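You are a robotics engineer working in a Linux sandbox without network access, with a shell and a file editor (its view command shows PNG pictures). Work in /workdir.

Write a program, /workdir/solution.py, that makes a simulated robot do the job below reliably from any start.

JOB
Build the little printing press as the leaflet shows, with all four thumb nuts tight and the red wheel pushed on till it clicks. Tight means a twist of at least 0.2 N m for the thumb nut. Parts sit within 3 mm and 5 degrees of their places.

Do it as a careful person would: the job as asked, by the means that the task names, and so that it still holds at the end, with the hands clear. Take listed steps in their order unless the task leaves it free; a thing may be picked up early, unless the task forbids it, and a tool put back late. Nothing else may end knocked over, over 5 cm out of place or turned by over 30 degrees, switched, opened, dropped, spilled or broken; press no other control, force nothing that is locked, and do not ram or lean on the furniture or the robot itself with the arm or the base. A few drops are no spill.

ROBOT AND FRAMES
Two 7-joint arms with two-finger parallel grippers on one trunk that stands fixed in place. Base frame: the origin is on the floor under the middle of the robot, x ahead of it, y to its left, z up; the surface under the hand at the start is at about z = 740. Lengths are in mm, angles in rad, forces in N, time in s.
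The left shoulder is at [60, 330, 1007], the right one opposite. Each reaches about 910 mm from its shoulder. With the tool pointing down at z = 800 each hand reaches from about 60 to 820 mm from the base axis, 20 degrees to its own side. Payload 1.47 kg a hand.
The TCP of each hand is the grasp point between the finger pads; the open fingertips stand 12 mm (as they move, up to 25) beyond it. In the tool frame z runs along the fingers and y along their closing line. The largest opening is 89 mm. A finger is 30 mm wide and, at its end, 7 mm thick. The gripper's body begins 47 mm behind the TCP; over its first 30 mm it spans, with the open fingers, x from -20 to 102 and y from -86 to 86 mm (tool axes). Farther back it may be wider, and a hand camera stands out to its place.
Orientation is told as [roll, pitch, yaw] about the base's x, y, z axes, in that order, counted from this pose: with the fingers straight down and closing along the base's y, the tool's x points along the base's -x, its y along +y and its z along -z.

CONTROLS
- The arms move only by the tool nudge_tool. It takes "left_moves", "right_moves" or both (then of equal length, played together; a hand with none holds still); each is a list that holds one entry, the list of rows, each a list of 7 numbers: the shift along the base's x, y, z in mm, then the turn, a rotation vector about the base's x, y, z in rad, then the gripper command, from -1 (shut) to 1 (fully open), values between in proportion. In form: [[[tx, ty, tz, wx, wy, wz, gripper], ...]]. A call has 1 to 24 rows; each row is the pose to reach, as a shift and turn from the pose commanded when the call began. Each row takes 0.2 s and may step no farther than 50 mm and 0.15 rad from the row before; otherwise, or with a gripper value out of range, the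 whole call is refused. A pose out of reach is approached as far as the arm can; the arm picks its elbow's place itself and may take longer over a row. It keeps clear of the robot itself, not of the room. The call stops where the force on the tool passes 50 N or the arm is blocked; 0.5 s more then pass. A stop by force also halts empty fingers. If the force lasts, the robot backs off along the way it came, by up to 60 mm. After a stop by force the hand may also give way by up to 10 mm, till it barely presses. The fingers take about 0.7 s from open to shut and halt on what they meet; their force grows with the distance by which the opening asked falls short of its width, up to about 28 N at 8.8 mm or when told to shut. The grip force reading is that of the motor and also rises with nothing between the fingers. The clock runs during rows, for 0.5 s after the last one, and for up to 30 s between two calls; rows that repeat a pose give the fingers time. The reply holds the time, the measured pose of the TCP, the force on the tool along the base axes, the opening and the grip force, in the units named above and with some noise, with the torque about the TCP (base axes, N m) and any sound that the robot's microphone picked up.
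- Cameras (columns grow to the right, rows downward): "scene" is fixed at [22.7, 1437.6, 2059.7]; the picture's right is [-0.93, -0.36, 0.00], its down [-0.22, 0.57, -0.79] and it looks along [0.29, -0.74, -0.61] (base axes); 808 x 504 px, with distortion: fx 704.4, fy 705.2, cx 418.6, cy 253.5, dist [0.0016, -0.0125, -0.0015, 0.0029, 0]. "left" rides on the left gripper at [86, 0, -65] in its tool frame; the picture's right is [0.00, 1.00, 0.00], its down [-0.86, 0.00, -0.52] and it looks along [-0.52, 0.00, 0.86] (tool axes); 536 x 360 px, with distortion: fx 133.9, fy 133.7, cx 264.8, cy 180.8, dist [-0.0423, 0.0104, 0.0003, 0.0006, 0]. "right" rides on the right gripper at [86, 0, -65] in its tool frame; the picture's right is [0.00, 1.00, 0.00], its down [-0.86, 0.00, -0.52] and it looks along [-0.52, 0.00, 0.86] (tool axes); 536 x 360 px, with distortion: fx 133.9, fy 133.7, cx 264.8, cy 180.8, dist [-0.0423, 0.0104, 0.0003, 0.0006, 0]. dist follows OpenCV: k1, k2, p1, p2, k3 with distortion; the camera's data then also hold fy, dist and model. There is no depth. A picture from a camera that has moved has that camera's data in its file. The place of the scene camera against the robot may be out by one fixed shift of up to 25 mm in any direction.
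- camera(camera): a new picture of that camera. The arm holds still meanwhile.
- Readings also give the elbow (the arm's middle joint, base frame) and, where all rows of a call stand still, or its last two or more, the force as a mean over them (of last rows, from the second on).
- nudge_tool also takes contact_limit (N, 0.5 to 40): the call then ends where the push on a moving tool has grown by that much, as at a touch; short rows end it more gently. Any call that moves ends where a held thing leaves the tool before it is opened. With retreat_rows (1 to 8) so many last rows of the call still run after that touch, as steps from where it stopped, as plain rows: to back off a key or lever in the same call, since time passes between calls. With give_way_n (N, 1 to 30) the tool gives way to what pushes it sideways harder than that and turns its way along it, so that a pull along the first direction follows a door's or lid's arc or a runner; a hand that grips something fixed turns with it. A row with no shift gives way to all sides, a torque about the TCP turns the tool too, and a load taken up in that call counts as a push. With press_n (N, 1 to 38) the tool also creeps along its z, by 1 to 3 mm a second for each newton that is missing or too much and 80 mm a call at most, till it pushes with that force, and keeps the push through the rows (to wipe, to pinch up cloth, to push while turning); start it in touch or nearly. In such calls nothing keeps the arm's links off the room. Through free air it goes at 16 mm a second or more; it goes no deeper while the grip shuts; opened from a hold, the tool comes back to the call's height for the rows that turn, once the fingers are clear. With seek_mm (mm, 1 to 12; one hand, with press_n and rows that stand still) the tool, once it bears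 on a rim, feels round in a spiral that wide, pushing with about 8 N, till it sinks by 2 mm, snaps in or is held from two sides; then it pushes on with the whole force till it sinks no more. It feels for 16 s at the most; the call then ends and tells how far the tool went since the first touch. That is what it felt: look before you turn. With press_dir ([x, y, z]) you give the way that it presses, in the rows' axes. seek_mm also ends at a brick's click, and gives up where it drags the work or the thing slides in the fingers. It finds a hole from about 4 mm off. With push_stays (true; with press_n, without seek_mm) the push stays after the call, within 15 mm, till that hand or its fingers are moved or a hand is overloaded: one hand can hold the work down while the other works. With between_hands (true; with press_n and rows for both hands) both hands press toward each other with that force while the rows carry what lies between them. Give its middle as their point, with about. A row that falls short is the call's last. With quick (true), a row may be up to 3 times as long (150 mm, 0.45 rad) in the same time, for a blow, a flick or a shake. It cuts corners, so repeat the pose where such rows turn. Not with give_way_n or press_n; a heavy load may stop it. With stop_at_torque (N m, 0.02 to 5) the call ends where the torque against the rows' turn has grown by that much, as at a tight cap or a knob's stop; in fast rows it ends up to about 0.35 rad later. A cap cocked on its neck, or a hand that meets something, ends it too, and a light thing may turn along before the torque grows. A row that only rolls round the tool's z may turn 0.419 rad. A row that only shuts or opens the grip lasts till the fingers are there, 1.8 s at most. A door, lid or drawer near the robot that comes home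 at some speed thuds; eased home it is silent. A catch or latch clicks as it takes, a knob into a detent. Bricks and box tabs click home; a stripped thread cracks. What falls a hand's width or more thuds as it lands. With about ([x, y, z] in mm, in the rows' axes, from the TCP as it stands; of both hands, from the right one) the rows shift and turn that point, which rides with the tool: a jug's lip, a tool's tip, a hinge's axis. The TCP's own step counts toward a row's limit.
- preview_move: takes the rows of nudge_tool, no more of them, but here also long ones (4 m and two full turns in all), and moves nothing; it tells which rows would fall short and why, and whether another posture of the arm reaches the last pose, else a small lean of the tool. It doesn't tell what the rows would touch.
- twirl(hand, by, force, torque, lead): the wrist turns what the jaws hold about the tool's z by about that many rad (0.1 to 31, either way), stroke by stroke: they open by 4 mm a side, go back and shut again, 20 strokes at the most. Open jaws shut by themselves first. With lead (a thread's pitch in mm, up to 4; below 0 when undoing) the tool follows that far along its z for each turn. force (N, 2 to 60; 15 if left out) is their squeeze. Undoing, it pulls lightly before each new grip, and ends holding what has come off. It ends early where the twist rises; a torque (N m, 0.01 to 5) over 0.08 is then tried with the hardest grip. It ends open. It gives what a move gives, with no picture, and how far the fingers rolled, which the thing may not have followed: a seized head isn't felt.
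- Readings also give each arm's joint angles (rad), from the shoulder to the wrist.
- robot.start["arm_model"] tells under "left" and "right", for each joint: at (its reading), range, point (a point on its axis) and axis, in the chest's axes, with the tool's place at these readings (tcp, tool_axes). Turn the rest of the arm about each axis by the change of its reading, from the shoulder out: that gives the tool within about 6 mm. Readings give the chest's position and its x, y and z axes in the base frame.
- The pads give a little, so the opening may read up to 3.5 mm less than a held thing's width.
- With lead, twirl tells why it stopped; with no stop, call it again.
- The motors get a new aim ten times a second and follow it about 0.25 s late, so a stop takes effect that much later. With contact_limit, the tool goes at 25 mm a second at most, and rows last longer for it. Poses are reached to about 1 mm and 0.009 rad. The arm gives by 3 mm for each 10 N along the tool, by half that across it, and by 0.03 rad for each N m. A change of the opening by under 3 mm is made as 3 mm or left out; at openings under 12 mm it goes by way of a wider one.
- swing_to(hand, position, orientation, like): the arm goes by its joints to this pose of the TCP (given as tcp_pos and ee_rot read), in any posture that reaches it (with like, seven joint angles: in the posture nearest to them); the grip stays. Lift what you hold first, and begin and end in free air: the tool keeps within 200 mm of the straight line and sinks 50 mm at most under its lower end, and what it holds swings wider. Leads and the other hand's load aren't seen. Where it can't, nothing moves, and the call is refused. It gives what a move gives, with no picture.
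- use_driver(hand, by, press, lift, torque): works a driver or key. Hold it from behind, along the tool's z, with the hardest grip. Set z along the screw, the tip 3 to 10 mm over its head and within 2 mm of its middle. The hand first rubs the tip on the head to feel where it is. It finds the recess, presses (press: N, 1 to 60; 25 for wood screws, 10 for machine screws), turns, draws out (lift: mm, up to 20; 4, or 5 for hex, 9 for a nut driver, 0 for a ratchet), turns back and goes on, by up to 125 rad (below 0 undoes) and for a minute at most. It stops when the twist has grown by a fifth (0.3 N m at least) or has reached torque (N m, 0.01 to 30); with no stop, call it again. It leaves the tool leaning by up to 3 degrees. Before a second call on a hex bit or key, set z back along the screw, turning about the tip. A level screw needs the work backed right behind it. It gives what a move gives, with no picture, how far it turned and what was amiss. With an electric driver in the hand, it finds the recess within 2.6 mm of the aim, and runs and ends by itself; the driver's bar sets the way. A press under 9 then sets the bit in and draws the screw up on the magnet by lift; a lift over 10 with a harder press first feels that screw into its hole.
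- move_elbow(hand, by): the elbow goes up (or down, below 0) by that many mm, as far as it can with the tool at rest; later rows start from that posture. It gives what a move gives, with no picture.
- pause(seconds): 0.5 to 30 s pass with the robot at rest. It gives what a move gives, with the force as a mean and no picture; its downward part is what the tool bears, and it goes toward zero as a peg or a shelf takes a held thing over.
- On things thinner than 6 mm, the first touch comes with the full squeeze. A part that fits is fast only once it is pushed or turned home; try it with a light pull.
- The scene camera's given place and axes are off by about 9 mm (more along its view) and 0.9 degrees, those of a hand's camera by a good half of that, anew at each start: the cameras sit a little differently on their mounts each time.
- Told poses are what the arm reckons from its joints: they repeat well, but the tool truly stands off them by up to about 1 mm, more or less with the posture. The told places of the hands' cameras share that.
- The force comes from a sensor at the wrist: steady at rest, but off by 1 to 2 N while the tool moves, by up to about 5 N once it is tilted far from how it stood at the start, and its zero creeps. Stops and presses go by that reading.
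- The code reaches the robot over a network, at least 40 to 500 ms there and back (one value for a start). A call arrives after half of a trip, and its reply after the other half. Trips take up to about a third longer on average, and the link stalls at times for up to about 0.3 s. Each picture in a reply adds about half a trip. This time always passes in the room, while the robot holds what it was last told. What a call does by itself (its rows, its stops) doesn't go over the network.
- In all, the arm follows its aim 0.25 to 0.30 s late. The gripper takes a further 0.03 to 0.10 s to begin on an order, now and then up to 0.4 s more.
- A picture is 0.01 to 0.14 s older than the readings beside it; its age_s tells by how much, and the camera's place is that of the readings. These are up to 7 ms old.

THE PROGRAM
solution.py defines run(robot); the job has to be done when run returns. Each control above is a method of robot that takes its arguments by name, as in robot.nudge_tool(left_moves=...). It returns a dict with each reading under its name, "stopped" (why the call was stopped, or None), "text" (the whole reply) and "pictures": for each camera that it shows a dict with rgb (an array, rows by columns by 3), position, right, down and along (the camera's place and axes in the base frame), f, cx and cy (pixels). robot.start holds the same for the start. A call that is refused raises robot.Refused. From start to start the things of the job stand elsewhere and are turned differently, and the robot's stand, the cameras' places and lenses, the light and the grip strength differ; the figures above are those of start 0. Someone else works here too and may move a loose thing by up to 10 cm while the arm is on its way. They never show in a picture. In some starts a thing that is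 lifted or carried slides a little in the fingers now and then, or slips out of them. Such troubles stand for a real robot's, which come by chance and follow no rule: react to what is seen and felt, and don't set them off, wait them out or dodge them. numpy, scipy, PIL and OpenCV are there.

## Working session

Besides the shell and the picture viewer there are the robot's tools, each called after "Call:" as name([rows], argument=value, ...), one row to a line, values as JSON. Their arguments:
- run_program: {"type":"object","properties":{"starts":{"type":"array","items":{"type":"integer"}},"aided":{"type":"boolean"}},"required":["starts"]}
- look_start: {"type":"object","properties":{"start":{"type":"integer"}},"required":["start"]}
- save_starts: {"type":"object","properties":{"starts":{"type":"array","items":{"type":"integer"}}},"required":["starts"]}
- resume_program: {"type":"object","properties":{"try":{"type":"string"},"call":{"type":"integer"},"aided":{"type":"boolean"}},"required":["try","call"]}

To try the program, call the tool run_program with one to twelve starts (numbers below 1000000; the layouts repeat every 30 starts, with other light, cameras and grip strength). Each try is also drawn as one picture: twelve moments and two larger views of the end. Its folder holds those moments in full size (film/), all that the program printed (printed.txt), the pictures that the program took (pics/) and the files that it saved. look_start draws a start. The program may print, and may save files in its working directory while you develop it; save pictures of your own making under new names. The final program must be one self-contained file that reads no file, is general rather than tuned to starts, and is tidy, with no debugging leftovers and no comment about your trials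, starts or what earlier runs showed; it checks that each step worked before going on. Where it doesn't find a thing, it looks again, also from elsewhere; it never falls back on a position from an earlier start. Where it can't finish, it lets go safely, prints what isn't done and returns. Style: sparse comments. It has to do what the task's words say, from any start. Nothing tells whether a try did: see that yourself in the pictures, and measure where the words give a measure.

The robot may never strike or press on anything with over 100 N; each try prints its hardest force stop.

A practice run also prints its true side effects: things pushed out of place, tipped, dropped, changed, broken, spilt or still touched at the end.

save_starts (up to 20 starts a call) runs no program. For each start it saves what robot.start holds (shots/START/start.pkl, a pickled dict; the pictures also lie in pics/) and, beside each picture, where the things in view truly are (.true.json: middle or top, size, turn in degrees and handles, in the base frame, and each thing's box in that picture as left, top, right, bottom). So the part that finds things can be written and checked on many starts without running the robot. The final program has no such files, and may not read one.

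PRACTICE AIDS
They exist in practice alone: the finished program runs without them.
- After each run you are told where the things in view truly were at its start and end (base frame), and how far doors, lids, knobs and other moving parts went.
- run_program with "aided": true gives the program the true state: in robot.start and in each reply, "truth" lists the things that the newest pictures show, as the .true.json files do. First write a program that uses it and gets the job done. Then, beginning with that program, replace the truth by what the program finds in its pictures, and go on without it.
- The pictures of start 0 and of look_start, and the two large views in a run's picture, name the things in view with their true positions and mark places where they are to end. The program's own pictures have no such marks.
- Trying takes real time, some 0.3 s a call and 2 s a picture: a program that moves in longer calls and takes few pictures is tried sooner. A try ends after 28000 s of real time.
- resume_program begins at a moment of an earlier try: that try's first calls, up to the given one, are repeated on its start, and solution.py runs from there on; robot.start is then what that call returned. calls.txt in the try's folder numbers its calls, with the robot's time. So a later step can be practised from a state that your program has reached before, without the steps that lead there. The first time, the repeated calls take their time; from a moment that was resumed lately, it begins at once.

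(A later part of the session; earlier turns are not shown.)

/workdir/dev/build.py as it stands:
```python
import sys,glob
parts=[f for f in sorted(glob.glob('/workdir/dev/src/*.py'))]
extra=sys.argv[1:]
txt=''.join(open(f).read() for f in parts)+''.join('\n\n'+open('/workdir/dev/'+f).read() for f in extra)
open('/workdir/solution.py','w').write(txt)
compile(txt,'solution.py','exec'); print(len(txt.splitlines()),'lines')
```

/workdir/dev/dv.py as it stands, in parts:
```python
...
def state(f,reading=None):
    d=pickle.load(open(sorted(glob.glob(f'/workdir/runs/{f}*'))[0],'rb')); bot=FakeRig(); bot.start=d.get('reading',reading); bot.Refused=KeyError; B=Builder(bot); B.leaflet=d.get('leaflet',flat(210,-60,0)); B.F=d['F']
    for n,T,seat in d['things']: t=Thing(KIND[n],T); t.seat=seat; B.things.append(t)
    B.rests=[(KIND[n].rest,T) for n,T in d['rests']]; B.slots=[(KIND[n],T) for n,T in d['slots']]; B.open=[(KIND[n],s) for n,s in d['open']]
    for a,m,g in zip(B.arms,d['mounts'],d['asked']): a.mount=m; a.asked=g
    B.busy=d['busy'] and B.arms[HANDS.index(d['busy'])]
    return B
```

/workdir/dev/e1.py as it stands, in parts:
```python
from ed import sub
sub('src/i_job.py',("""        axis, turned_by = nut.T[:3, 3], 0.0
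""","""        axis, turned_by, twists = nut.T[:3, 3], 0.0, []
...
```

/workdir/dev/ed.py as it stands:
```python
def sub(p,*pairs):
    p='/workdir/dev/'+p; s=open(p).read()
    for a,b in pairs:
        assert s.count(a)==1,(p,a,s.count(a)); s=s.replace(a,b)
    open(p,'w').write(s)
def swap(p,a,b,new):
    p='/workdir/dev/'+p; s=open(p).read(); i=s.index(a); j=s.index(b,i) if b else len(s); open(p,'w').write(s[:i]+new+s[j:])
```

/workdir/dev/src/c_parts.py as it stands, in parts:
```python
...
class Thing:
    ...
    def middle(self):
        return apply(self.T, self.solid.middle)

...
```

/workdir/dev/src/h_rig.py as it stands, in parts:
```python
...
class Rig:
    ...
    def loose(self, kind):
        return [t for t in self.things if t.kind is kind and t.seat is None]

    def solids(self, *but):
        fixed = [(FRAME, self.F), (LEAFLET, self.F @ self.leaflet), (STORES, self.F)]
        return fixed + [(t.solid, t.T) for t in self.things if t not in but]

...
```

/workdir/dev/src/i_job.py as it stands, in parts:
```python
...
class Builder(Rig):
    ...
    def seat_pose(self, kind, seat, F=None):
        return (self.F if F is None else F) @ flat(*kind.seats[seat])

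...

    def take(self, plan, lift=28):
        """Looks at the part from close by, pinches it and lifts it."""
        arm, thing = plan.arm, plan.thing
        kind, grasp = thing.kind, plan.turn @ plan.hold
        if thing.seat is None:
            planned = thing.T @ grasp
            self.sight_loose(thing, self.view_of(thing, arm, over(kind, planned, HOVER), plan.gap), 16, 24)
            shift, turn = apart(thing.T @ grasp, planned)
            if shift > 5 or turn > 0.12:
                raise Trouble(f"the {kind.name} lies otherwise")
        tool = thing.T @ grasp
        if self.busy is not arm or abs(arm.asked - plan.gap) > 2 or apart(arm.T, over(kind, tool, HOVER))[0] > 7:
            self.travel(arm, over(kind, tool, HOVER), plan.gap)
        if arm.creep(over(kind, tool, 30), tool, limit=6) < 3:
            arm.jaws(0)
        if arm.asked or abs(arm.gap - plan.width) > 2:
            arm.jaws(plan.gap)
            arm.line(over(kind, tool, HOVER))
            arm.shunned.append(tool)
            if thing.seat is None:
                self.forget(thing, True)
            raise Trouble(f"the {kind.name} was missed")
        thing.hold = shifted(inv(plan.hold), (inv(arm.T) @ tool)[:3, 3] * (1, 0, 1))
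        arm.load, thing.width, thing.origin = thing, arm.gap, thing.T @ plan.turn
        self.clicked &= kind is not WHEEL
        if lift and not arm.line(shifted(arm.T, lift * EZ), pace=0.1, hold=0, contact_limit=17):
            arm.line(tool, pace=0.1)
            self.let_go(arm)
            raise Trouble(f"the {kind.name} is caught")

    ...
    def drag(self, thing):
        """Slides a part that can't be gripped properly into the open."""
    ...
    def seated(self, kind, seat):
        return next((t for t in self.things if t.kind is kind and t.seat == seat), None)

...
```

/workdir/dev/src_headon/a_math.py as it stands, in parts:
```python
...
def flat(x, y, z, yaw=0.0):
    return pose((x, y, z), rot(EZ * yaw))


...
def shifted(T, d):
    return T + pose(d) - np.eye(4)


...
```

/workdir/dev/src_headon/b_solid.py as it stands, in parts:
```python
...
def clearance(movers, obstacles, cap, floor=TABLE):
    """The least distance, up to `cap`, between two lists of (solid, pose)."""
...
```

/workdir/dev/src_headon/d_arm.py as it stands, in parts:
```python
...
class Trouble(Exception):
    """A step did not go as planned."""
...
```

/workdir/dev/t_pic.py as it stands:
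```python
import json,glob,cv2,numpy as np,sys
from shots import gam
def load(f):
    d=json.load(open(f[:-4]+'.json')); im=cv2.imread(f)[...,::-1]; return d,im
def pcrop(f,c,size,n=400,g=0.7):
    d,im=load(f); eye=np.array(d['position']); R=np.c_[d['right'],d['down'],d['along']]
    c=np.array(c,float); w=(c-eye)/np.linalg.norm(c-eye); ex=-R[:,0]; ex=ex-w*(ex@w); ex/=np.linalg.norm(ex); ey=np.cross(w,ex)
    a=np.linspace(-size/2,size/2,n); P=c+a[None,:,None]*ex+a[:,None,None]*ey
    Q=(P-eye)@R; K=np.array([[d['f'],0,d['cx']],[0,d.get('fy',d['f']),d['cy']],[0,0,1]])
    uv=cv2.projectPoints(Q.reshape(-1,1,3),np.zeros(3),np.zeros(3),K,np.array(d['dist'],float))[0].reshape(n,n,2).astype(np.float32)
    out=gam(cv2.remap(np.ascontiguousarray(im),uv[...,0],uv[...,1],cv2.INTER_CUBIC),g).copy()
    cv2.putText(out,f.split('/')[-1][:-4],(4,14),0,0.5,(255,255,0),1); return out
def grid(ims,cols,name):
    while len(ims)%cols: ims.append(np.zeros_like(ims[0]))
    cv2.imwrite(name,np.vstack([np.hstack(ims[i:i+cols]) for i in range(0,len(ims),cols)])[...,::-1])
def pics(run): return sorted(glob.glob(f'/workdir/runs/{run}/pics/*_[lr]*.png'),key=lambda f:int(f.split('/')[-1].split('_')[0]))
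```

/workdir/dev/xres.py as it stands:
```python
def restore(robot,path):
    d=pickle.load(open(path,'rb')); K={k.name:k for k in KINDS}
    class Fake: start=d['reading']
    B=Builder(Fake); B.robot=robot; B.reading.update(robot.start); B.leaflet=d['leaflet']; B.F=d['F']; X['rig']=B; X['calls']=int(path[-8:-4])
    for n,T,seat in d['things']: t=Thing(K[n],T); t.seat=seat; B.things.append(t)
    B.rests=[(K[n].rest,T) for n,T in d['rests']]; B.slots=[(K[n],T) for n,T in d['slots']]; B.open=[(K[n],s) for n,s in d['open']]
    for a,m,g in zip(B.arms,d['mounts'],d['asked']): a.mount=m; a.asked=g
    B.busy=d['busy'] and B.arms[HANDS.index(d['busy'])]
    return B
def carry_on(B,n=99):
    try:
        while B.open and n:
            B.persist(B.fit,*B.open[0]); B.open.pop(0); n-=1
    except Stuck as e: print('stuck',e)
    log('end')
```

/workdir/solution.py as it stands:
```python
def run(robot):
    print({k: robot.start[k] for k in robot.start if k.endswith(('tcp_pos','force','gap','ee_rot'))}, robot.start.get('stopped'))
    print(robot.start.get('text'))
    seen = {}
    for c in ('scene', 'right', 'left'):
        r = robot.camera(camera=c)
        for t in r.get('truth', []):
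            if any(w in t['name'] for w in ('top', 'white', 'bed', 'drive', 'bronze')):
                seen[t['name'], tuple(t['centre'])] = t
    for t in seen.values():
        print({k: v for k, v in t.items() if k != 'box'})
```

```bash
cd /workdir/dev; export OMP_NUM_THREADS=1 OPENBLAS_NUM_THREADS=1; python - <<'E'
from ed import *
sub('src/i_job.py',('''    def take(self, plan, lift=28):
        """Looks at the part from close by, pinches it and lifts it."""
        arm, thing = plan.arm, plan.thing
        kind, grasp = thing.kind, plan.turn @ plan.hold
        if thing.seat is None:
''','''    def overhung(self, thing):
        """Whether this part lies on the table under something that it would lift, such as the drive roller's axle."""
        rooms = [clearance([(thing.solid, shifted(thing.T, h * EZ))], self.solids(thing), 3.5, 0) for h in range(0, 80, 8)]
        return not thing.on_press and min(rooms) < rooms[0] - 1.5

    def take(self, plan, lift=28):
        """Looks at the part from close by, pinches it and lifts it."""
        arm, thing = plan.arm, plan.thing
        kind, grasp = thing.kind, plan.turn @ plan.hold
        if thing.seat is None:
            if self.overhung(thing) and self.drag(thing):
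                raise Trouble(f"the {kind.name} had to be drawn out first")
'''))
E
grep -n "def on_press" -B1 -A6 src/*.py; cat > t_oh.py <<'E'
from dv import *
n=0
for f in sorted(glob.glob('/workdir/runs/0[45]*/state_*.pkl')):
    B=state(f[14:])
    for t in B.things:
        if t.seat is None:
            n+=1
            if B.overhung(t): print(f[14:],t.kind.name,t.middle.round(),(t.middle-B.F[:3,3]).round(),B.open[0][0].name if B.open else '')
print(n)
E
timeout 550 python t_oh.py
```

```text
src/c_parts.py-203-    @property
src/c_parts.py:204:    def on_press(self):
src/c_parts.py-205-        return self.floor > TABLE + 30
043_start1098/state_0083.pkl bronze bearing [ 781. -251.  749.] [ 131. -252.    9.] bronze bearing
043_start1122/state_0096.pkl bronze bearing [768. 125. 750.] [ 69. 225.  10.] bronze bearing
047_start1143/state_0121.pkl bridge [ 459. -201.  752.] [-191. -102.   12.] drive roller
051_start1160/state_0445.pkl thumb nut [ 560. -112.  747.] [-90. -13.   7.] thumb nut
051_start1160/state_0585.pkl thumb nut [ 560. -112.  747.] [-90. -13.   7.] thumb nut
052_start1160/state_0585.pkl thumb nut [ 560. -112.  747.] [-90. -13.   7.] thumb nut
053_start1160/state_0585.pkl thumb nut [ 560. -112.  747.] [-90. -13.   7.] thumb nut
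055_start1173/state_0122.pkl thumb nut [842.  55. 747.] [192. 154.   7.] bronze bearing
055_start1173/state_0142.pkl thumb nut [842.  55. 747.] [192. 154.   7.] bronze bearing
055_start1173/state_0163.pkl thumb nut [842.  55. 747.] [192. 154.   7.] drive roller
055_start1173/state_0181.pkl thumb nut [842.  55. 747.] [192. 154.   7.] guide roller
055_start1173/state_0197.pkl thumb nut [842.  55. 747.] [192. 154.   7.] guide roller
055_start1173/state_0240.pkl thumb nut [842.  55. 747.] [192. 154.   7.] bed
055_start1173/state_0278.pkl thumb nut [842.  55. 747.] [192. 154.   7.] top roller
055_start1173/state_0296.pkl thumb nut [842.  55. 747.] [192. 154.   7.] white bearing
055_start1173/state_0332.pkl thumb nut [842.  55. 747.] [192. 154.   7.] white bearing
055_start1173/state_0367.pkl thumb nut [842.  55. 747.] [192. 154.   7.] bridge
055_start1173/state_0384.pkl thumb nut [842.  55. 747.] [192. 154.   7.] bridge
055_start1173/state_0400.pkl thumb nut [842.  55. 747.] [192. 154.   7.] thumb nut
055_start1173/state_0458.pkl thumb nut [842.  55. 747.] [192. 154.   7.] thumb nut
055_start1173/state_0518.pkl thumb nut [842.  55. 747.] [192. 154.   7.] thumb nut
055_start1173/state_0594.pkl thumb nut [842.  55. 747.] [192. 154.   7.] thumb nut
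056_start1173/state_0122.pkl thumb nut [842.  55. 747.] [192. 154.   7.] bronze bearing
057_start1173/state_0122.pkl thumb nut [842.  55. 747.] [192. 154.   7.] bronze bearing
14416
```

```bash
cd /workdir/dev; cat > x9.py <<'E'
def run(robot):
    B=restore(robot,'/workdir/runs/059_start1190/state_0231.pkl'); B.busy=B.arms[1]
    for a in B.arms: a.asked=a.gap; a.aim=a.T
    B.seated(TOP,0).T=B.seat_pose(TOP,0)
    t=B.loose(WHITE)[0]; t.T=flat(549,-106,TABLE,np.radians(-4))
    carry_on(B,1)
E
python build.py xlog.py xres.py x9.py
```

```text
2392 lines
```

Call:
resume_program(try="058_start1190", call=227)

```text
start 1190: the program ran to its end; ended at 699 s after 61 calls; force stops 0; side effects: none; picture: runs/062_start1190/film.png
truly, at the start (base frame, mm): bronze bearing middle [531.0, -24.0, 750.0], turned 171.0 degrees; white bearing middle [594.0, -368.0, 753.0], turned -91.0 degrees; black bridge middle [687.0, -560.0, 753.0], turned 103.0 degrees; bronze bearing middle [467.0, -221.0, 750.0], turned -16.0 degrees; white bearing middle [516.0, -169.0, 753.0], turned 87.0 degrees; black bridge middle [365.0, -340.0, 753.0], turned 117.0 degrees; drive roller middle [681.0, 106.0, 766.0], turned -92.0 degrees; dark top roller middle [697.0, 180.0, 768.0], turned -92.0 degrees; orange guide roller middle [699.0, 247.0, 757.0], turned -92.0 degrees; orange guide roller middle [701.0, 297.0, 757.0], turned -92.0 degrees; brown press bed middle [736.0, -350.0, 767.0], turned -84.0 degrees; thumb nut middle [431.0, -6.0, 747.0], turned -131.0 degrees; thumb nut middle [539.0, 107.0, 747.0], turned -92.0 degrees; thumb nut middle [526.0, -66.0, 747.0], turned -7.0 degrees; thumb nut middle [480.0, -10.0, 747.0], turned -174.0 degrees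; red hand wheel middle [817.0, 53.0, 798.0], turned -102.0 degrees
truly, at the end (base frame, mm): bronze bearing middle [590.0, -100.0, 801.0], turned -90.0 degrees; white bearing middle [710.0, -100.0, 853.0], turned 90.0 degrees; black bridge middle [687.0, -560.0, 753.0], turned 103.0 degrees; bronze bearing middle [710.0, -100.0, 801.0], turned -90.0 degrees; white bearing middle [590.0, -100.0, 853.0], turned 90.0 degrees; black bridge middle [365.0, -340.0, 753.0], turned 117.0 degrees; drive roller middle [636.0, -100.0, 804.0], turned -90.0 degrees; dark top roller middle [651.0, -100.0, 848.0], turned -90.0 degrees; orange guide roller middle [651.0, -179.0, 813.0], turned 90.0 degrees; orange guide roller middle [649.0, -19.0, 813.0], turned 90.0 degrees; brown press bed middle [650.0, -99.0, 833.0], turned -90.0 degrees; thumb nut middle [431.0, -6.0, 747.0], turned -131.0 degrees; thumb nut middle [539.0, 107.0, 747.0], turned -92.0 degrees; thumb nut middle [526.0, -66.0, 747.0], turned -7.0 degrees; thumb nut middle [480.0, -10.0, 747.0], turned -174.0 degrees; red hand wheel middle [817.0, 53.0, 798.0], turned -102.0 degrees
```

```bash
cd /workdir/dev; cut -c1-170 ../runs/062_start1190/log.txt; python build.py; cp ../solution.py clean_063.py; cp -r src src_old13; python - <<'E'
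import ast
src=open('/workdir/solution.py').read(); t=ast.parse(src)
names={n.id for n in ast.walk(t) if isinstance(n,ast.Name) and isinstance(n.ctx,ast.Load)}|{n.attr for n in ast.walk(t) if isinstance(n,ast.Attribute)}
for n in ast.walk(t):
    if isinstance(n,(ast.FunctionDef,ast.ClassDef)) and n.name not in names and not n.name.startswith('__'): print('unused',n.name)
print(max(map(len,src.splitlines())))
E
head -22 ../solution.py
```

```text
 231    551 shift
 231    551 slide top roller@[650. -99. 848.] 10
 231    551   take <right top roller@[650. -99. 848.] w40 gap64 d64 [  -0.    0. -180.]->[  -0.    0. -180.]> 0
 234    561     creep [ 0.1  0.4 -0.2] [-0.4  0.1 -0.3] 
 235    563     held gap 39.9 
 239    570   slid [  0.6   0.  108. ] 
 239    570 mount white bearing 1
 239    570   take <left white bearing@[ 549. -106.  753.] w30.0 gap40 d16 [ -1. -15.  -4.]->[  0. -15.   0.]>
 239    570     drag white bearing@[ 549. -106.  753.]
 239    570       drag plan <left white bearing@[ 549. -106.  753.] w34.0 gap58 d0 [ -8. -29. -15.]->[ -8. -29. -15.]> [-69.28 -40.     0.  ]
 243    588       creep [-0.2 -0.1  0. ] [0.3 0.  0. ] 
 246    596       creep [ 0.6  0.3 -0.4] [-0.3  0.1  0. ] 
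 248    600       forget white bearing@[ 480. -146.  753.]
 248    600       search_near [ 480. -146.]
 256    618         swing right
 258    620         near [ 480. -146.] ['thumb nut@[526. -66. 748.] lie0 ', 'white bearing@[ 479. -145.  753.] lie0 '] missing []
 258    620     !! Trouble the white bearing had to be drawn out first
 258    620 shift
 258    620 slide top roller@[650. -99. 848.] 10
 258    620   take <right top roller@[650. -99. 848.] w40 gap64 d64 [  -0.    0. -180.]->[  -0.    0. -180.]> 0
 261    632     creep [-0.6 -0.  -1.1] [ 0.2 -0.2 -0.2] 
 262    634     held gap 39.9 
 266    642   slid [  1.7  -0.2 108. ] 
 266    642 mount white bearing 1
 266    642   take <right white bearing@[ 479. -145.  753.] w18.7 gap43 d19 [ -0.   0. -97.]->[ -0.   0. -90.]>
 269    648     examine 0.48 [ 0.1  0.2 -0.1 -0.   0.   0.1] 
 270    654     creep [-0.4  0.  -0.5] [ 0.1  0.  -0.1] 
 272    658     held gap 18.9 
 272    658   set_in <right white bearing@[ 479. -145.  753.] w18.7 gap43 d19 [ -0.   0. -97.]->[ -0.   0. -90.]> 1
 275    663     load 0.58 [-0.6 -0.4 -0.2 -0.   0.1  0. ] 
 275    663     frame [0.1 0.  0.3]
 278    668     creep [0.4 0.2 8.5] [ 0.1 -0.4  0.5] STOP
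 280    675     creep [ 0.1 -0.4  0. ] [-0.3 -0.2  0. ] 
 283    679 frame [0.2 0.2 0.1]
 283    679 gauge [0.2 0.3 0.4] 0.74 2.5 
 283    679 push_home white bearing@[590. -99. 853.]
 283    679   push right [   0.    5. -180.]
 286    688   creep [-0.  -0.2  2. ] [-0.6  0.3  3.2] 
 292    698   pushed
 292    698 end
2262 lines
130
"""Builds the proof press: bearings, rollers, bed, bridges, thumb nuts and hand wheel."""
import copy
import functools
import itertools

import cv2
import numpy as np
from scipy.spatial.transform import Rotation

EX, EY, EZ = np.eye(3)
DOWN = np.diag([-1.0, 1.0, -1.0])
TABLE = 740.0
BRINK = 240.0
HANDS = ("left", "right")
OPEN = 88.8
REACH = 643.0
HOVER = 55.0
PITCH = 1.0
STEP = 2 * np.pi / 45
CAMERA = (86, 0, -65)
PINE = (0.2, -0.36)
```

Call:
run_program(starts=[1194,1195,1196,1197,1198,1199,1200,1201,1202,1203,1204,1205])

```text
start 1194: the program ran to its end; ended at 1640 s after 616 calls; force stops 0; side effects: none; picture: runs/063_start1194/film.png
truly, at the start (base frame, mm): bronze bearing middle [469.0, -369.0, 750.0], turned 168.0 degrees; white bearing middle [639.0, -523.0, 753.0], turned 46.0 degrees; black bridge middle [546.0, -258.0, 753.0], turned 116.0 degrees; bronze bearing middle [463.0, -80.0, 750.0], turned 86.0 degrees; white bearing middle [581.0, -374.0, 753.0], turned 8.0 degrees; black bridge middle [484.0, -461.0, 753.0], turned 145.0 degrees; drive roller middle [650.0, 77.0, 766.0], turned -74.0 degrees; dark top roller middle [643.0, 153.0, 768.0], turned -74.0 degrees; orange guide roller middle [625.0, 217.0, 757.0], turned -74.0 degrees; orange guide roller middle [611.0, 265.0, 757.0], turned -74.0 degrees; brown press bed middle [794.0, -246.0, 761.0], turned -87.0 degrees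; thumb nut middle [355.0, -12.0, 747.0], turned -135.0 degrees; thumb nut middle [533.0, -6.0, 747.0], turned 65.0 degrees; thumb nut middle [495.0, -136.0, 747.0], turned -32.0 degrees; thumb nut middle [368.0, 230.0, 747.0], turned 50.0 degrees; red hand wheel middle [787.0, 63.0, 798.0], turned -91.0 degrees
truly, at the end (base frame, mm): bronze bearing middle [590.0, -150.0, 801.0], turned -90.0 degrees; white bearing middle [590.0, -150.0, 853.0], turned 90.0 degrees; black bridge middle [591.0, -150.0, 881.0], turned -90.0 degrees; black bridge middle [710.0, -149.0, 881.0], turned -90.0 degrees; drive roller middle [637.0, -150.0, 804.0], turned -90.0 degrees; dark top roller middle [651.0, -150.0, 848.0], turned 90.0 degrees; orange guide roller middle [651.0, -70.0, 813.0], turned -90.0 degrees; orange guide roller middle [651.0, -230.0, 813.0], turned 90.0 degrees; brown press bed middle [650.0, -150.0, 833.0], turned -90.0 degrees; thumb nut middle [710.0, -192.0, 883.0], turned -30.0 degrees; thumb nut middle [590.0, -192.0, 883.0], turned -36.0 degrees; thumb nut middle [590.0, -108.0, 883.0], turned 33.0 degrees; thumb nut middle [710.0, -108.0, 883.0], turned 102.0 degrees; red hand wheel middle [561.0, -150.0, 804.0], turned -90.0 degrees

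start 1195: the program ran to its end; ended at 1698 s after 578 calls; force stops 0; side effects: none; picture: runs/063_start1195/film.png
truly, at the start (base frame, mm): bronze bearing middle [530.0, 61.0, 750.0], turned 152.0 degrees; white bearing middle [467.0, -337.0, 753.0], turned 99.0 degrees; black bridge middle [438.0, -145.0, 753.0], turned 63.0 degrees; bronze bearing middle [503.0, -256.0, 750.0], turned 90.0 degrees; white bearing middle [567.0, -456.0, 753.0], turned -60.0 degrees; black bridge middle [602.0, -270.0, 753.0], turned -103.0 degrees; drive roller middle [668.0, 200.0, 766.0], turned -92.0 degrees; dark top roller middle [685.0, 274.0, 768.0], turned -92.0 degrees; orange guide roller middle [688.0, 341.0, 757.0], turned -92.0 degrees; orange guide roller middle [690.0, 391.0, 757.0], turned -92.0 degrees; brown press bed middle [736.0, -314.0, 767.0], turned -105.0 degrees; thumb nut middle [509.0, 290.0, 747.0], turned -99.0 degrees; thumb nut middle [536.0, -26.0, 747.0], turned -108.0 degrees; thumb nut middle [836.0, 262.0, 747.0], turned 97.0 degrees; thumb nut middle [510.0, 133.0, 747.0], turned 95.0 degrees; red hand wheel middle [804.0, 179.0, 798.0], turned -86.0 degrees
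truly, at the end (base frame, mm): bronze bearing middle [590.0, 0.0, 801.0], turned -90.0 degrees; white bearing middle [590.0, 0.0, 853.0], turned 90.0 degrees; black bridge middle [710.0, -1.0, 881.0], turned -90.0 degrees; white bearing middle [710.0, 0.0, 853.0], turned -90.0 degrees; black bridge middle [591.0, 1.0, 881.0], turned -90.0 degrees; drive roller middle [637.0, 0.0, 804.0], turned -90.0 degrees; dark top roller middle [650.0, 0.0, 848.0], turned 90.0 degrees; orange guide roller middle [650.0, 80.0, 813.0], turned -90.0 degrees; orange guide roller middle [650.0, -80.0, 813.0], turned -90.0 degrees; brown press bed middle [650.0, -1.0, 833.0], turned -90.0 degrees; thumb nut middle [710.0, -42.0, 883.0], turned -130.0 degrees; thumb nut middle [590.0, 42.0, 883.0], turned -70.0 degrees; thumb nut middle [590.0, -42.0, 883.0], turned -177.0 degrees; thumb nut middle [710.0, 42.0, 883.0], turned 26.0 degrees; red hand wheel middle [561.0, 0.0, 804.0], turned -90.0 degrees

start 1196: the program ran to its end; ended at 1817 s after 630 calls; force stops 0; side effects: none; picture: runs/063_start1196/film.png
truly, at the start (base frame, mm): bronze bearing middle [441.0, -367.0, 750.0], turned 156.0 degrees; white bearing middle [528.0, -128.0, 753.0], turned -142.0 degrees; black bridge middle [347.0, -357.0, 753.0], turned 37.0 degrees; white bearing middle [426.0, -270.0, 753.0], turned 69.0 degrees; black bridge middle [622.0, -642.0, 753.0], turned -72.0 degrees; drive roller middle [554.0, 66.0, 766.0], turned -108.0 degrees; dark top roller middle [591.0, 133.0, 768.0], turned -108.0 degrees; orange guide roller middle [611.0, 197.0, 757.0], turned -108.0 degrees; orange guide roller middle [627.0, 244.0, 757.0], turned -108.0 degrees;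 brown press bed middle [767.0, -407.0, 767.0], turned 114.0 degrees; thumb nut middle [558.0, -341.0, 747.0], turned 45.0 degrees; thumb nut middle [407.0, -167.0, 747.0], turned 108.0 degrees; thumb nut middle [537.0, -64.0, 747.0], turned 90.0 degrees; thumb nut middle [414.0, 188.0, 747.0], turned 74.0 degrees; red hand wheel middle [762.0, 43.0, 798.0], turned -111.0 degrees; roller rest middle [595.0, 147.0, 748.0], turned -108.0 degrees
truly, at the end (base frame, mm): bronze bearing middle [590.0, -150.0, 801.0], turned -90.0 degrees; white bearing middle [590.0, -150.0, 853.0], turned 90.0 degrees; black bridge middle [589.0, -150.0, 881.0], turned 90.0 degrees; black bridge middle [710.0, -149.0, 881.0], turned 90.0 degrees; drive roller middle [637.0, -150.0, 804.0], turned -90.0 degrees; dark top roller middle [650.0, -149.0, 848.0], turned 90.0 degrees; orange guide roller middle [650.0, -230.0, 813.0], turned -90.0 degrees; orange guide roller middle [650.0, -70.0, 813.0], turned 90.0 degrees; brown press bed middle [650.0, -151.0, 833.0], turned -90.0 degrees; thumb nut middle [590.0, -108.0, 883.0], turned -162.0 degrees; thumb nut middle [710.0, -192.0, 883.0], turned -93.0 degrees; thumb nut middle [590.0, -192.0, 883.0], turned 10.0 degrees; thumb nut middle [710.0, -108.0, 883.0], turned -80.0 degrees; red hand wheel middle [561.0, -150.0, 804.0], turned -90.0 degrees

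start 1197: the program ran to its end; ended at 1632 s after 597 calls; force stops 0; side effects: none; picture: runs/063_start1197/film.png
truly, at the start (base frame, mm): bronze bearing middle [535.0, -93.0, 750.0], turned 49.0 degrees; white bearing middle [460.0, -436.0, 753.0], turned 123.0 degrees; black bridge middle [459.0, -15.0, 753.0], turned -150.0 degrees; bronze bearing middle [622.0, -288.0, 750.0], turned 117.0 degrees; white bearing middle [725.0, -286.0, 753.0], turned 133.0 degrees; black bridge middle [444.0, -277.0, 753.0], turned 11.0 degrees; drive roller middle [616.0, 148.0, 766.0], turned -116.0 degrees; dark top roller middle [662.0, 210.0, 768.0], turned -116.0 degrees; orange guide roller middle [691.0, 270.0, 757.0], turned -116.0 degrees; orange guide roller middle [713.0, 315.0, 757.0], turned -116.0 degrees; brown press bed middle [729.0, -450.0, 767.0], turned -46.0 degrees; thumb nut middle [469.0, -114.0, 747.0], turned -43.0 degrees; thumb nut middle [412.0, -133.0, 747.0], turned -112.0 degrees; thumb nut middle [554.0, 53.0, 747.0], turned 0.0 degrees; thumb nut middle [541.0, 257.0, 747.0], turned 105.0 degrees; red hand wheel middle [765.0, 11.0, 798.0], turned -79.0 degrees
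truly, at the end (base frame, mm): bronze bearing middle [590.0, -100.0, 801.0], turned -90.0 degrees; white bearing middle [590.0, -100.0, 853.0], turned 90.0 degrees; black bridge middle [709.0, -100.0, 881.0], turned -90.0 degrees; white bearing middle [710.0, -100.0, 853.0], turned 90.0 degrees; black bridge middle [590.0, -100.0, 881.0], turned 90.0 degrees; drive roller middle [637.0, -100.0, 804.0], turned -90.0 degrees; dark top roller middle [651.0, -100.0, 848.0], turned -90.0 degrees; orange guide roller middle [650.0, -20.0, 813.0], turned 90.0 degrees; orange guide roller middle [651.0, -180.0, 813.0], turned 90.0 degrees; brown press bed middle [651.0, -100.0, 833.0], turned 90.0 degrees; thumb nut middle [590.0, -142.0, 883.0], turned 68.0 degrees; thumb nut middle [710.0, -58.0, 883.0], turned -100.0 degrees; thumb nut middle [710.0, -142.0, 883.0], turned 119.0 degrees; thumb nut middle [590.0, -58.0, 883.0], turned -79.0 degrees; red hand wheel middle [561.0, -100.0, 804.0], turned -90.0 degrees; bed rest middle [680.0, -404.0, 748.0], turned -63.0 degrees

start 1198: the program ran to its end; ended at 3422 s after 1403 calls; force stops 0; side effects: none; picture: runs/063_start1198/film.png
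truly, at the start (base frame, mm): white bearing middle [532.0, -519.0, 753.0], turned 52.0 degrees; black bridge middle [354.0, -409.0, 753.0], turned -78.0 degrees; bronze bearing middle [624.0, -594.0, 750.0], turned 152.0 degrees; white bearing middle [635.0, -664.0, 753.0], turned 7.0 degrees; black bridge middle [630.0, -431.0, 753.0], turned 39.0 degrees; drive roller middle [658.0, 9.0, 766.0], turned -95.0 degrees; dark top roller middle [678.0, 83.0, 768.0], turned -95.0 degrees; orange guide roller middle [684.0, 150.0, 757.0], turned -95.0 degrees; orange guide roller middle [688.0, 199.0, 757.0], turned -95.0 degrees; brown press bed middle [855.0, -515.0, 764.0], turned -176.0 degrees; thumb nut middle [412.0, -85.0, 747.0], turned -70.0 degrees; thumb nut middle [496.0, 34.0, 747.0], turned 56.0 degrees; thumb nut middle [828.0, 116.0, 747.0], turned 33.0 degrees; thumb nut middle [520.0, 269.0, 747.0], turned 51.0 degrees; red hand wheel middle [804.0, -27.0, 798.0], turned -102.0 degrees
truly, at the end (base frame, mm): bronze bearing middle [590.0, -200.0, 801.0], turned 90.0 degrees; white bearing middle [532.0, -519.0, 753.0], turned 52.0 degrees; black bridge middle [354.0, -409.0, 753.0], turned -78.0 degrees; bronze bearing middle [710.0, -200.0, 801.0], turned 90.0 degrees; white bearing middle [635.0, -664.0, 753.0], turned 7.0 degrees; black bridge middle [630.0, -431.0, 753.0], turned 39.0 degrees; drive roller middle [637.0, -200.0, 804.0], turned -90.0 degrees; dark top roller middle [678.0, 83.0, 768.0], turned -95.0 degrees; orange guide roller middle [650.0, -120.0, 813.0], turned -90.0 degrees; orange guide roller middle [772.0, -123.0, 749.0], turned -159.0 degrees; brown press bed middle [855.0, -515.0, 764.0], turned -176.0 degrees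; thumb nut middle [412.0, -85.0, 747.0], turned -70.0 degrees; thumb nut middle [496.0, 34.0, 747.0], turned 56.0 degrees; thumb nut middle [828.0, 116.0, 747.0], turned 33.0 degrees; thumb nut middle [520.0, 269.0, 747.0], turned 51.0 degrees; red hand wheel middle [804.0, -27.0, 798.0], turned -102.0 degrees
Not finished: no guide roller can be taken.
Not done: guide roller 2, bed 1, top roller 1, white bearing 1, white bearing 2, bridge 1, bridge 2, thumb nut 1, thumb nut 2, thumb nut 3, thumb nut 4, wheel 1

start 1199: the program ran to its end; ended at 1754 s after 655 calls; force stops 0; side effects: none; picture: runs/063_start1199/film.png
truly, at the start (base frame, mm): bronze bearing middle [475.0, -298.0, 750.0], turned 9.0 degrees; white bearing middle [552.0, -422.0, 753.0], turned 135.0 degrees; black bridge middle [507.0, -85.0, 753.0], turned -50.0 degrees; bronze bearing middle [614.0, -229.0, 750.0], turned -28.0 degrees; white bearing middle [408.0, -86.0, 753.0], turned -100.0 degrees; black bridge middle [574.0, -523.0, 753.0], turned 156.0 degrees; drive roller middle [633.0, 148.0, 766.0], turned -87.0 degrees; dark top roller middle [643.0, 223.0, 768.0], turned -87.0 degrees; orange guide roller middle [640.0, 290.0, 757.0], turned -87.0 degrees; orange guide roller middle [637.0, 340.0, 757.0], turned -87.0 degrees; brown press bed middle [774.0, -212.0, 761.0], turned -104.0 degrees; thumb nut middle [448.0, 369.0, 747.0], turned -42.0 degrees; thumb nut middle [473.0, 17.0, 747.0], turned 4.0 degrees; thumb nut middle [653.0, 473.0, 747.0], turned 102.0 degrees; thumb nut middle [536.0, 8.0, 747.0], turned 54.0 degrees; red hand wheel middle [804.0, 188.0, 798.0], turned -72.0 degrees
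truly, at the end (base frame, mm): bronze bearing middle [590.0, -50.0, 801.0], turned 90.0 degrees; white bearing middle [710.0, -50.0, 853.0], turned 90.0 degrees; black bridge middle [590.0, -51.0, 881.0], turned -90.0 degrees; white bearing middle [590.0, -50.0, 853.0], turned -90.0 degrees; black bridge middle [710.0, -50.0, 881.0], turned -90.0 degrees; drive roller middle [637.0, -50.0, 804.0], turned -90.0 degrees; dark top roller middle [650.0, -50.0, 848.0], turned -90.0 degrees; orange guide roller middle [651.0, -130.0, 813.0], turned 90.0 degrees; orange guide roller middle [650.0, 30.0, 813.0], turned 90.0 degrees; brown press bed middle [650.0, -51.0, 833.0], turned -90.0 degrees; thumb nut middle [590.0, -8.0, 883.0], turned 153.0 degrees; thumb nut middle [710.0, -8.0, 883.0], turned 87.0 degrees; thumb nut middle [590.0, -92.0, 883.0], turned -82.0 degrees; thumb nut middle [710.0, -92.0, 883.0], turned 126.0 degrees; red hand wheel middle [561.0, -50.0, 804.0], turned -90.0 degrees

start 1200: the program ran to its end; ended at 2713 s after 968 calls; force stops 0; side effects: none; picture: runs/063_start1200/film.png
truly, at the start (base frame, mm): bronze bearing middle [452.0, -98.0, 750.0], turned 0.0 degrees; white bearing middle [373.0, -361.0, 753.0], turned -21.0 degrees; black bridge middle [473.0, -328.0, 753.0], turned -170.0 degrees; bronze bearing middle [805.0, -234.0, 750.0], turned -43.0 degrees; white bearing middle [567.0, -285.0, 753.0], turned 48.0 degrees; black bridge middle [497.0, -472.0, 753.0], turned -180.0 degrees; drive roller middle [652.0, 123.0, 766.0], turned -74.0 degrees; dark top roller middle [645.0, 199.0, 768.0], turned -74.0 degrees; orange guide roller middle [626.0, 263.0, 757.0], turned -74.0 degrees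; orange guide roller middle [613.0, 311.0, 757.0], turned -74.0 degrees; brown press bed middle [711.0, -419.0, 767.0], turned -85.0 degrees; thumb nut middle [485.0, -220.0, 747.0], turned 1.0 degrees; thumb nut middle [533.0, -144.0, 747.0], turned 125.0 degrees; thumb nut middle [781.0, 279.0, 747.0], turned -135.0 degrees; red hand wheel middle [816.0, -12.0, 798.0], turned -76.0 degrees; roller rest middle [641.0, 213.0, 748.0], turned -74.0 degrees
truly, at the end (base frame, mm): white bearing middle [590.0, -100.0, 853.0], turned -90.0 degrees; black bridge middle [590.0, -99.0, 881.0], turned -90.0 degrees; bronze bearing middle [590.0, -100.0, 801.0], turned 90.0 degrees; white bearing middle [710.0, -100.0, 853.0], turned 90.0 degrees; black bridge middle [710.0, -100.0, 881.0], turned -90.0 degrees; drive roller middle [637.0, -100.0, 804.0], turned -90.0 degrees; dark top roller middle [651.0, -100.0, 848.0], turned 90.0 degrees; orange guide roller middle [651.0, -20.0, 813.0], turned 90.0 degrees; orange guide roller middle [650.0, -180.0, 813.0], turned 90.0 degrees; brown press bed middle [651.0, -101.0, 833.0], turned -90.0 degrees; thumb nut middle [710.0, -58.0, 883.0], turned -33.0 degrees; thumb nut middle [710.0, -142.0, 883.0], turned 103.0 degrees; thumb nut middle [590.0, -142.0, 883.0], turned 39.0 degrees; thumb nut middle [590.0, -58.0, 883.0], turned -32.0 degrees; red hand wheel middle [561.0, -100.0, 804.0], turned -90.0 degrees

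start 1201: the program ran to its end; ended at 1781 s after 667 calls; force stops 0; side effects: none; picture: runs/063_start1201/film.png
truly, at the start (base frame, mm): bronze bearing middle [447.0, -208.0, 750.0], turned 69.0 degrees; white bearing middle [791.0, -157.0, 753.0], turned -148.0 degrees; black bridge middle [391.0, -324.0, 753.0], turned -103.0 degrees; bronze bearing middle [765.0, -336.0, 750.0], turned 96.0 degrees; white bearing middle [517.0, -457.0, 753.0], turned -74.0 degrees; black bridge middle [436.0, -523.0, 753.0], turned -34.0 degrees; drive roller middle [645.0, 53.0, 766.0], turned -97.0 degrees; dark top roller middle [669.0, 126.0, 768.0], turned -97.0 degrees; orange guide roller middle [677.0, 192.0, 757.0], turned -97.0 degrees; orange guide roller middle [684.0, 242.0, 757.0], turned -97.0 degrees; brown press bed middle [746.0, -504.0, 767.0], turned -82.0 degrees; thumb nut middle [518.0, -133.0, 747.0], turned -49.0 degrees; thumb nut middle [408.0, 106.0, 747.0], turned 10.0 degrees; thumb nut middle [466.0, 254.0, 747.0], turned -16.0 degrees; red hand wheel middle [805.0, 56.0, 798.0], turned -67.0 degrees; roller rest middle [670.0, 141.0, 748.0], turned -97.0 degrees
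truly, at the end (base frame, mm): black bridge middle [711.0, -149.0, 881.0], turned -90.0 degrees; bronze bearing middle [590.0, -150.0, 801.0], turned 90.0 degrees; white bearing middle [590.0, -150.0, 853.0], turned -90.0 degrees; black bridge middle [590.0, -149.0, 881.0], turned 90.0 degrees; drive roller middle [637.0, -151.0, 804.0], turned -90.0 degrees; dark top roller middle [651.0, -150.0, 848.0], turned -90.0 degrees; orange guide roller middle [649.0, -230.0, 813.0], turned -90.0 degrees; orange guide roller middle [651.0, -70.0, 813.0], turned 90.0 degrees; brown press bed middle [650.0, -150.0, 833.0], turned -90.0 degrees; thumb nut middle [590.0, -192.0, 883.0], turned 68.0 degrees; thumb nut middle [710.0, -108.0, 883.0], turned 26.0 degrees; thumb nut middle [710.0, -192.0, 883.0], turned 123.0 degrees; thumb nut middle [590.0, -108.0, 883.0], turned 167.0 degrees; red hand wheel middle [561.0, -151.0, 804.0], turned -90.0 degrees; bed rest middle [696.0, -484.0, 748.0], turned -60.0 degrees

start 1202: the program ran to its end; ended at 1894 s after 726 calls; force stops 0; side effects: none; picture: runs/063_start1202/film.png
truly, at the start (base frame, mm): bronze bearing middle [514.0, -191.0, 750.0], turned -131.0 degrees; white bearing middle [798.0, -296.0, 753.0], turned 67.0 degrees; black bridge middle [428.0, -290.0, 753.0], turned 1.0 degrees; bronze bearing middle [375.0, -375.0, 750.0], turned 70.0 degrees; white bearing middle [515.0, -469.0, 753.0], turned 98.0 degrees; black bridge middle [504.0, -560.0, 753.0], turned -43.0 degrees; drive roller middle [673.0, 19.0, 766.0], turned -95.0 degrees; dark top roller middle [693.0, 92.0, 768.0], turned -95.0 degrees; orange guide roller middle [698.0, 159.0, 757.0], turned -95.0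 degrees; orange guide roller middle [702.0, 209.0, 757.0], turned -95.0 degrees; brown press bed middle [730.0, -489.0, 767.0], turned -85.0 degrees; thumb nut middle [482.0, -115.0, 747.0], turned 118.0 degrees; thumb nut middle [387.0, -14.0, 747.0], turned 138.0 degrees; thumb nut middle [449.0, 111.0, 747.0], turned -174.0 degrees; thumb nut middle [434.0, 203.0, 747.0], turned 80.0 degrees; red hand wheel middle [804.0, -29.0, 798.0], turned -93.0 degrees
truly, at the end (base frame, mm): bronze bearing middle [590.0, -200.0, 801.0], turned 90.0 degrees; white bearing middle [710.0, -200.0, 853.0], turned -90.0 degrees; black bridge middle [590.0, -200.0, 881.0], turned 90.0 degrees; white bearing middle [590.0, -200.0, 853.0], turned 90.0 degrees; black bridge middle [710.0, -199.0, 881.0], turned 90.0 degrees; dark top roller middle [650.0, -200.0, 848.0], turned -90.0 degrees; orange guide roller middle [650.0, -279.0, 813.0], turned -90.0 degrees; orange guide roller middle [651.0, -120.0, 813.0], turned 90.0 degrees; brown press bed middle [651.0, -199.0, 833.0], turned -90.0 degrees; thumb nut middle [590.0, -158.0, 883.0], turned -110.0 degrees; thumb nut middle [710.0, -158.0, 883.0], turned -114.0 degrees; thumb nut middle [590.0, -242.0, 883.0], turned 24.0 degrees; thumb nut middle [710.0, -242.0, 883.0], turned -82.0 degrees; red hand wheel middle [561.0, -200.0, 804.0], turned -90.0 degrees; bed rest middle [700.0, -521.0, 748.0], turned -84.0 degrees

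start 1203: the program ran to its end; ended at 1792 s after 635 calls; force stops 0; side effects: none; picture: runs/063_start1203/film.png
truly, at the start (base frame, mm): bronze bearing middle [542.0, -218.0, 750.0], turned -16.0 degrees; white bearing middle [533.0, -322.0, 753.0], turned 101.0 degrees; black bridge middle [459.0, -202.0, 753.0], turned 136.0 degrees; bronze bearing middle [400.0, -35.0, 750.0], turned 135.0 degrees; white bearing middle [345.0, -299.0, 753.0], turned 137.0 degrees; black bridge middle [537.0, -475.0, 753.0], turned -96.0 degrees; drive roller middle [653.0, 111.0, 766.0], turned -96.0 degrees; dark top roller middle [675.0, 185.0, 768.0], turned -96.0 degrees; orange guide roller middle [682.0, 251.0, 757.0], turned -96.0 degrees; orange guide roller middle [687.0, 301.0, 757.0], turned -96.0 degrees; brown press bed middle [692.0, -329.0, 765.0], turned -168.0 degrees; thumb nut middle [786.0, -109.0, 747.0], turned 160.0 degrees; thumb nut middle [484.0, 28.0, 747.0], turned 85.0 degrees; thumb nut middle [449.0, -114.0, 747.0], turned 141.0 degrees; thumb nut middle [475.0, 109.0, 747.0], turned 60.0 degrees; red hand wheel middle [813.0, 112.0, 798.0], turned -72.0 degrees
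truly, at the end (base frame, mm): bronze bearing middle [590.0, -100.0, 801.0], turned -90.0 degrees; white bearing middle [710.0, -100.0, 853.0], turned 90.0 degrees; black bridge middle [590.0, -100.0, 881.0], turned 90.0 degrees; white bearing middle [590.0, -100.0, 853.0], turned 90.0 degrees; black bridge middle [710.0, -99.0, 881.0], turned -90.0 degrees; drive roller middle [637.0, -100.0, 804.0], turned -90.0 degrees; dark top roller middle [650.0, -100.0, 848.0], turned -90.0 degrees; orange guide roller middle [651.0, -20.0, 813.0], turned 90.0 degrees; orange guide roller middle [650.0, -180.0, 813.0], turned 90.0 degrees; brown press bed middle [650.0, -100.0, 833.0], turned -90.0 degrees; thumb nut middle [710.0, -58.0, 883.0], turned -48.0 degrees; thumb nut middle [590.0, -142.0, 883.0], turned -157.0 degrees; thumb nut middle [710.0, -142.0, 883.0], turned -114.0 degrees; thumb nut middle [590.0, -58.0, 883.0], turned -117.0 degrees; red hand wheel middle [561.0, -100.0, 804.0], turned -90.0 degrees

start 1204: the program ran to its end; ended at 1601 s after 605 calls; force stops 0; side effects: none; picture: runs/063_start1204/film.png
truly, at the start (base frame, mm): bronze bearing middle [414.0, -7.0, 750.0], turned -87.0 degrees; black bridge middle [432.0, -319.0, 753.0], turned 94.0 degrees; bronze bearing middle [460.0, -34.0, 750.0], turned -64.0 degrees; white bearing middle [539.0, -257.0, 753.0], turned -122.0 degrees; black bridge middle [591.0, -201.0, 753.0], turned -92.0 degrees; drive roller middle [646.0, 185.0, 766.0], turned -75.0 degrees; dark top roller middle [640.0, 261.0, 768.0], turned -75.0 degrees; orange guide roller middle [622.0, 326.0, 757.0], turned -75.0 degrees; orange guide roller middle [609.0, 374.0, 757.0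], turned -75.0 degrees; brown press bed middle [728.0, -261.0, 767.0], turned -89.0 degrees; thumb nut middle [783.0, 423.0, 747.0], turned 155.0 degrees; thumb nut middle [519.0, 55.0, 747.0], turned -87.0 degrees; thumb nut middle [502.0, 248.0, 747.0], turned 60.0 degrees; thumb nut middle [446.0, 199.0, 747.0], turned 48.0 degrees; red hand wheel middle [794.0, 79.0, 798.0], turned -93.0 degrees
truly, at the end (base frame, mm): bronze bearing middle [590.0, 0.0, 801.0], turned -90.0 degrees; white bearing middle [710.0, 0.0, 853.0], turned 90.0 degrees; black bridge middle [590.0, 1.0, 881.0], turned 90.0 degrees; white bearing middle [590.0, 0.0, 853.0], turned -90.0 degrees; black bridge middle [710.0, -1.0, 881.0], turned 91.0 degrees; drive roller middle [637.0, 0.0, 804.0], turned -90.0 degrees; dark top roller middle [651.0, 0.0, 848.0], turned 90.0 degrees; orange guide roller middle [650.0, -80.0, 813.0], turned -90.0 degrees; orange guide roller middle [651.0, 80.0, 813.0], turned -90.0 degrees; brown press bed middle [651.0, 0.0, 833.0], turned -90.0 degrees; thumb nut middle [710.0, 42.0, 883.0], turned 142.0 degrees; thumb nut middle [590.0, -42.0, 883.0], turned 2.0 degrees; thumb nut middle [590.0, 42.0, 883.0], turned -112.0 degrees; thumb nut middle [710.0, -42.0, 883.0], turned 77.0 degrees; red hand wheel middle [561.0, 0.0, 804.0], turned -90.0 degrees; roller rest middle [636.0, 276.0, 748.0], turned -75.0 degrees

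start 1205: the program ran to its end; ended at 1575 s after 570 calls; force stops 0; side effects: none; picture: runs/063_start1205/film.png
truly, at the start (base frame, mm): bronze bearing middle [446.0, -203.0, 750.0], turned -134.0 degrees; white bearing middle [445.0, -476.0, 753.0], turned -100.0 degrees; black bridge middle [668.0, -622.0, 753.0], turned 124.0 degrees; bronze bearing middle [512.0, -288.0, 750.0], turned -3.0 degrees; white bearing middle [502.0, -462.0, 753.0], turned -20.0 degrees; black bridge middle [602.0, -369.0, 753.0], turned -116.0 degrees; drive roller middle [642.0, 69.0, 766.0], turned -105.0 degrees; dark top roller middle [674.0, 138.0, 768.0], turned -105.0 degrees; orange guide roller middle [692.0, 203.0, 757.0], turned -105.0 degrees; orange guide roller middle [705.0, 251.0, 757.0], turned -105.0 degrees; brown press bed middle [747.0, -423.0, 767.0], turned -104.0 degrees; thumb nut middle [483.0, 119.0, 747.0], turned 42.0 degrees; thumb nut middle [802.0, -207.0, 747.0], turned -153.0 degrees; thumb nut middle [524.0, -193.0, 747.0], turned 84.0 degrees; thumb nut middle [414.0, -60.0, 747.0], turned -4.0 degrees; red hand wheel middle [833.0, 67.0, 798.0], turned -80.0 degrees
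truly, at the end (base frame, mm): bronze bearing middle [590.0, -150.0, 801.0], turned -90.0 degrees; white bearing middle [590.0, -150.0, 853.0], turned -90.0 degrees; black bridge middle [710.0, -149.0, 881.0], turned 90.0 degrees; black bridge middle [590.0, -149.0, 881.0], turned 90.0 degrees; drive roller middle [637.0, -151.0, 804.0], turned -90.0 degrees; dark top roller middle [651.0, -150.0, 848.0], turned -90.0 degrees; orange guide roller middle [651.0, -230.0, 813.0], turned 90.0 degrees; orange guide roller middle [650.0, -70.0, 813.0], turned -90.0 degrees; brown press bed middle [651.0, -152.0, 833.0], turned -90.0 degrees; thumb nut middle [590.0, -108.0, 883.0], turned -166.0 degrees; thumb nut middle [710.0, -108.0, 883.0], turned -126.0 degrees; thumb nut middle [590.0, -192.0, 883.0], turned -176.0 degrees; thumb nut middle [710.0, -192.0, 883.0], turned 110.0 degrees; red hand wheel middle [561.0, -151.0, 804.0], turned -90.0 degrees
```

```bash
cd /workdir/dev; export OMP_NUM_THREADS=1 OPENBLAS_NUM_THREADS=1; cat > t_list.py <<'E'
import sys
from t_pic import *
run=sys.argv[1]
calls=[l.split() for l in open(f'/workdir/runs/{run}/calls.txt')]
cams=[(int(c[0]),float(c[1])) for c in calls if c[3]=='camera']
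P=[p for p in pics(run) if not p.split('/')[-1].startswith('000')]
a,b=map(int,sys.argv[2:4])
print(len(P)); print('; '.join(f"{c[0]} {c[1]:.0f}s {p.split('/')[-1][:-4]} {np.round(load(p)[0]['position']).astype(int).tolist()}" for c,p in list(zip(cams,P))[a:b]))
E
python t_list.py 063_start1198 12 75
```

```text
501
34 78s 044_right [633, 205, 932]; 40 97s 052_right [750, -319, 940]; 46 109s 060_right [749, -337, 942]; 49 118s 064_right [631, 203, 903]; 57 139s 074_right [837, -301, 890]; 64 156s 083_right [752, -198, 983]; 66 159s 085_right [617, -289, 984]; 68 163s 087_right [793, -170, 998]; 71 187s 091_right [676, 201, 928]; 77 206s 099_right [743, -319, 900]; 83 219s 106_right [743, -348, 901]; 88 231s 112_right [737, -75, 984]; 92 236s 116_right [619, -160, 983]; 94 241s 118_right [795, -42, 998]; 97 254s 122_right [839, -318, 879]; 100 261s 125_right [750, -204, 984]; 102 265s 128_right [614, -295, 984]; 104 269s 130_right [790, -176, 997]; 106 286s 133_right [728, -447, 984]; 108 289s 135_right [616, -546, 984]; 110 293s 137_right [792, -426, 998]; 112 304s 140_right [750, -204, 984]; 114 307s 142_right [616, -293, 985]; 116 311s 144_right [790, -175, 997]; 119 332s 148_right [833, -311, 887]; 122 338s 151_right [750, -203, 984]; 124 341s 153_right [615, -293, 984]; 126 346s 156_right [790, -175, 998]; 129 366s 160_right [833, -313, 887]; 132 373s 163_right [750, -203, 984]; 134 376s 165_right [614, -294, 984]; 136 381s 167_right [790, -175, 997]; 138 402s 170_right [454, -473, 1054]; 140 405s 172_right [553, -171, 998]; 142 408s 174_right [640, -113, 999]; 144 413s 176_right [725, -199, 1028]; 146 416s 178_right [726, -479, 1058]; 148 418s 180_right [496, -429, 1057]; 153 427s 186_left [454, 75, 1055]; 155 430s 188_left [494, -172, 1000]; 157 433s 190_left [570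, -222, 1000]; 159 437s 192_left [695, -174, 1029]; 161 440s 194_left [725, 81, 1059]; 163 443s 196_left [495, 31, 1059]; 165 472s 199_left [454, -35, 1056]; 167 475s 201_left [471, -195, 1000]; 170 485s 204_left [669, -199, 1029]; 172 488s 206_left [785, -29, 1058]; 176 494s 210_left [494, -79, 1059]; 185 521s 220_right [454, -584, 1054]; 187 524s 222_right [637, -251, 999]; 189 527s 224_right [701, -223, 999]; 191 531s 227_right [784, -309, 1028]; 193 534s 229_right [786, -590, 1057]; 195 537s 231_right [495, -539, 1057]; 199 566s 236_left [241, 44, 986]; 201 572s 238_left [280, 16, 999]; 203 580s 240_left [97, 104, 1045]; 210 592s 248_right [240, -44, 984]; 212 599s 250_right [280, -15, 997]; 214 607s 252_right [98, -104, 1044]; 218 613s 256_right [454, -363, 1054]; 220 616s 258_right [472, -61, 999]
```

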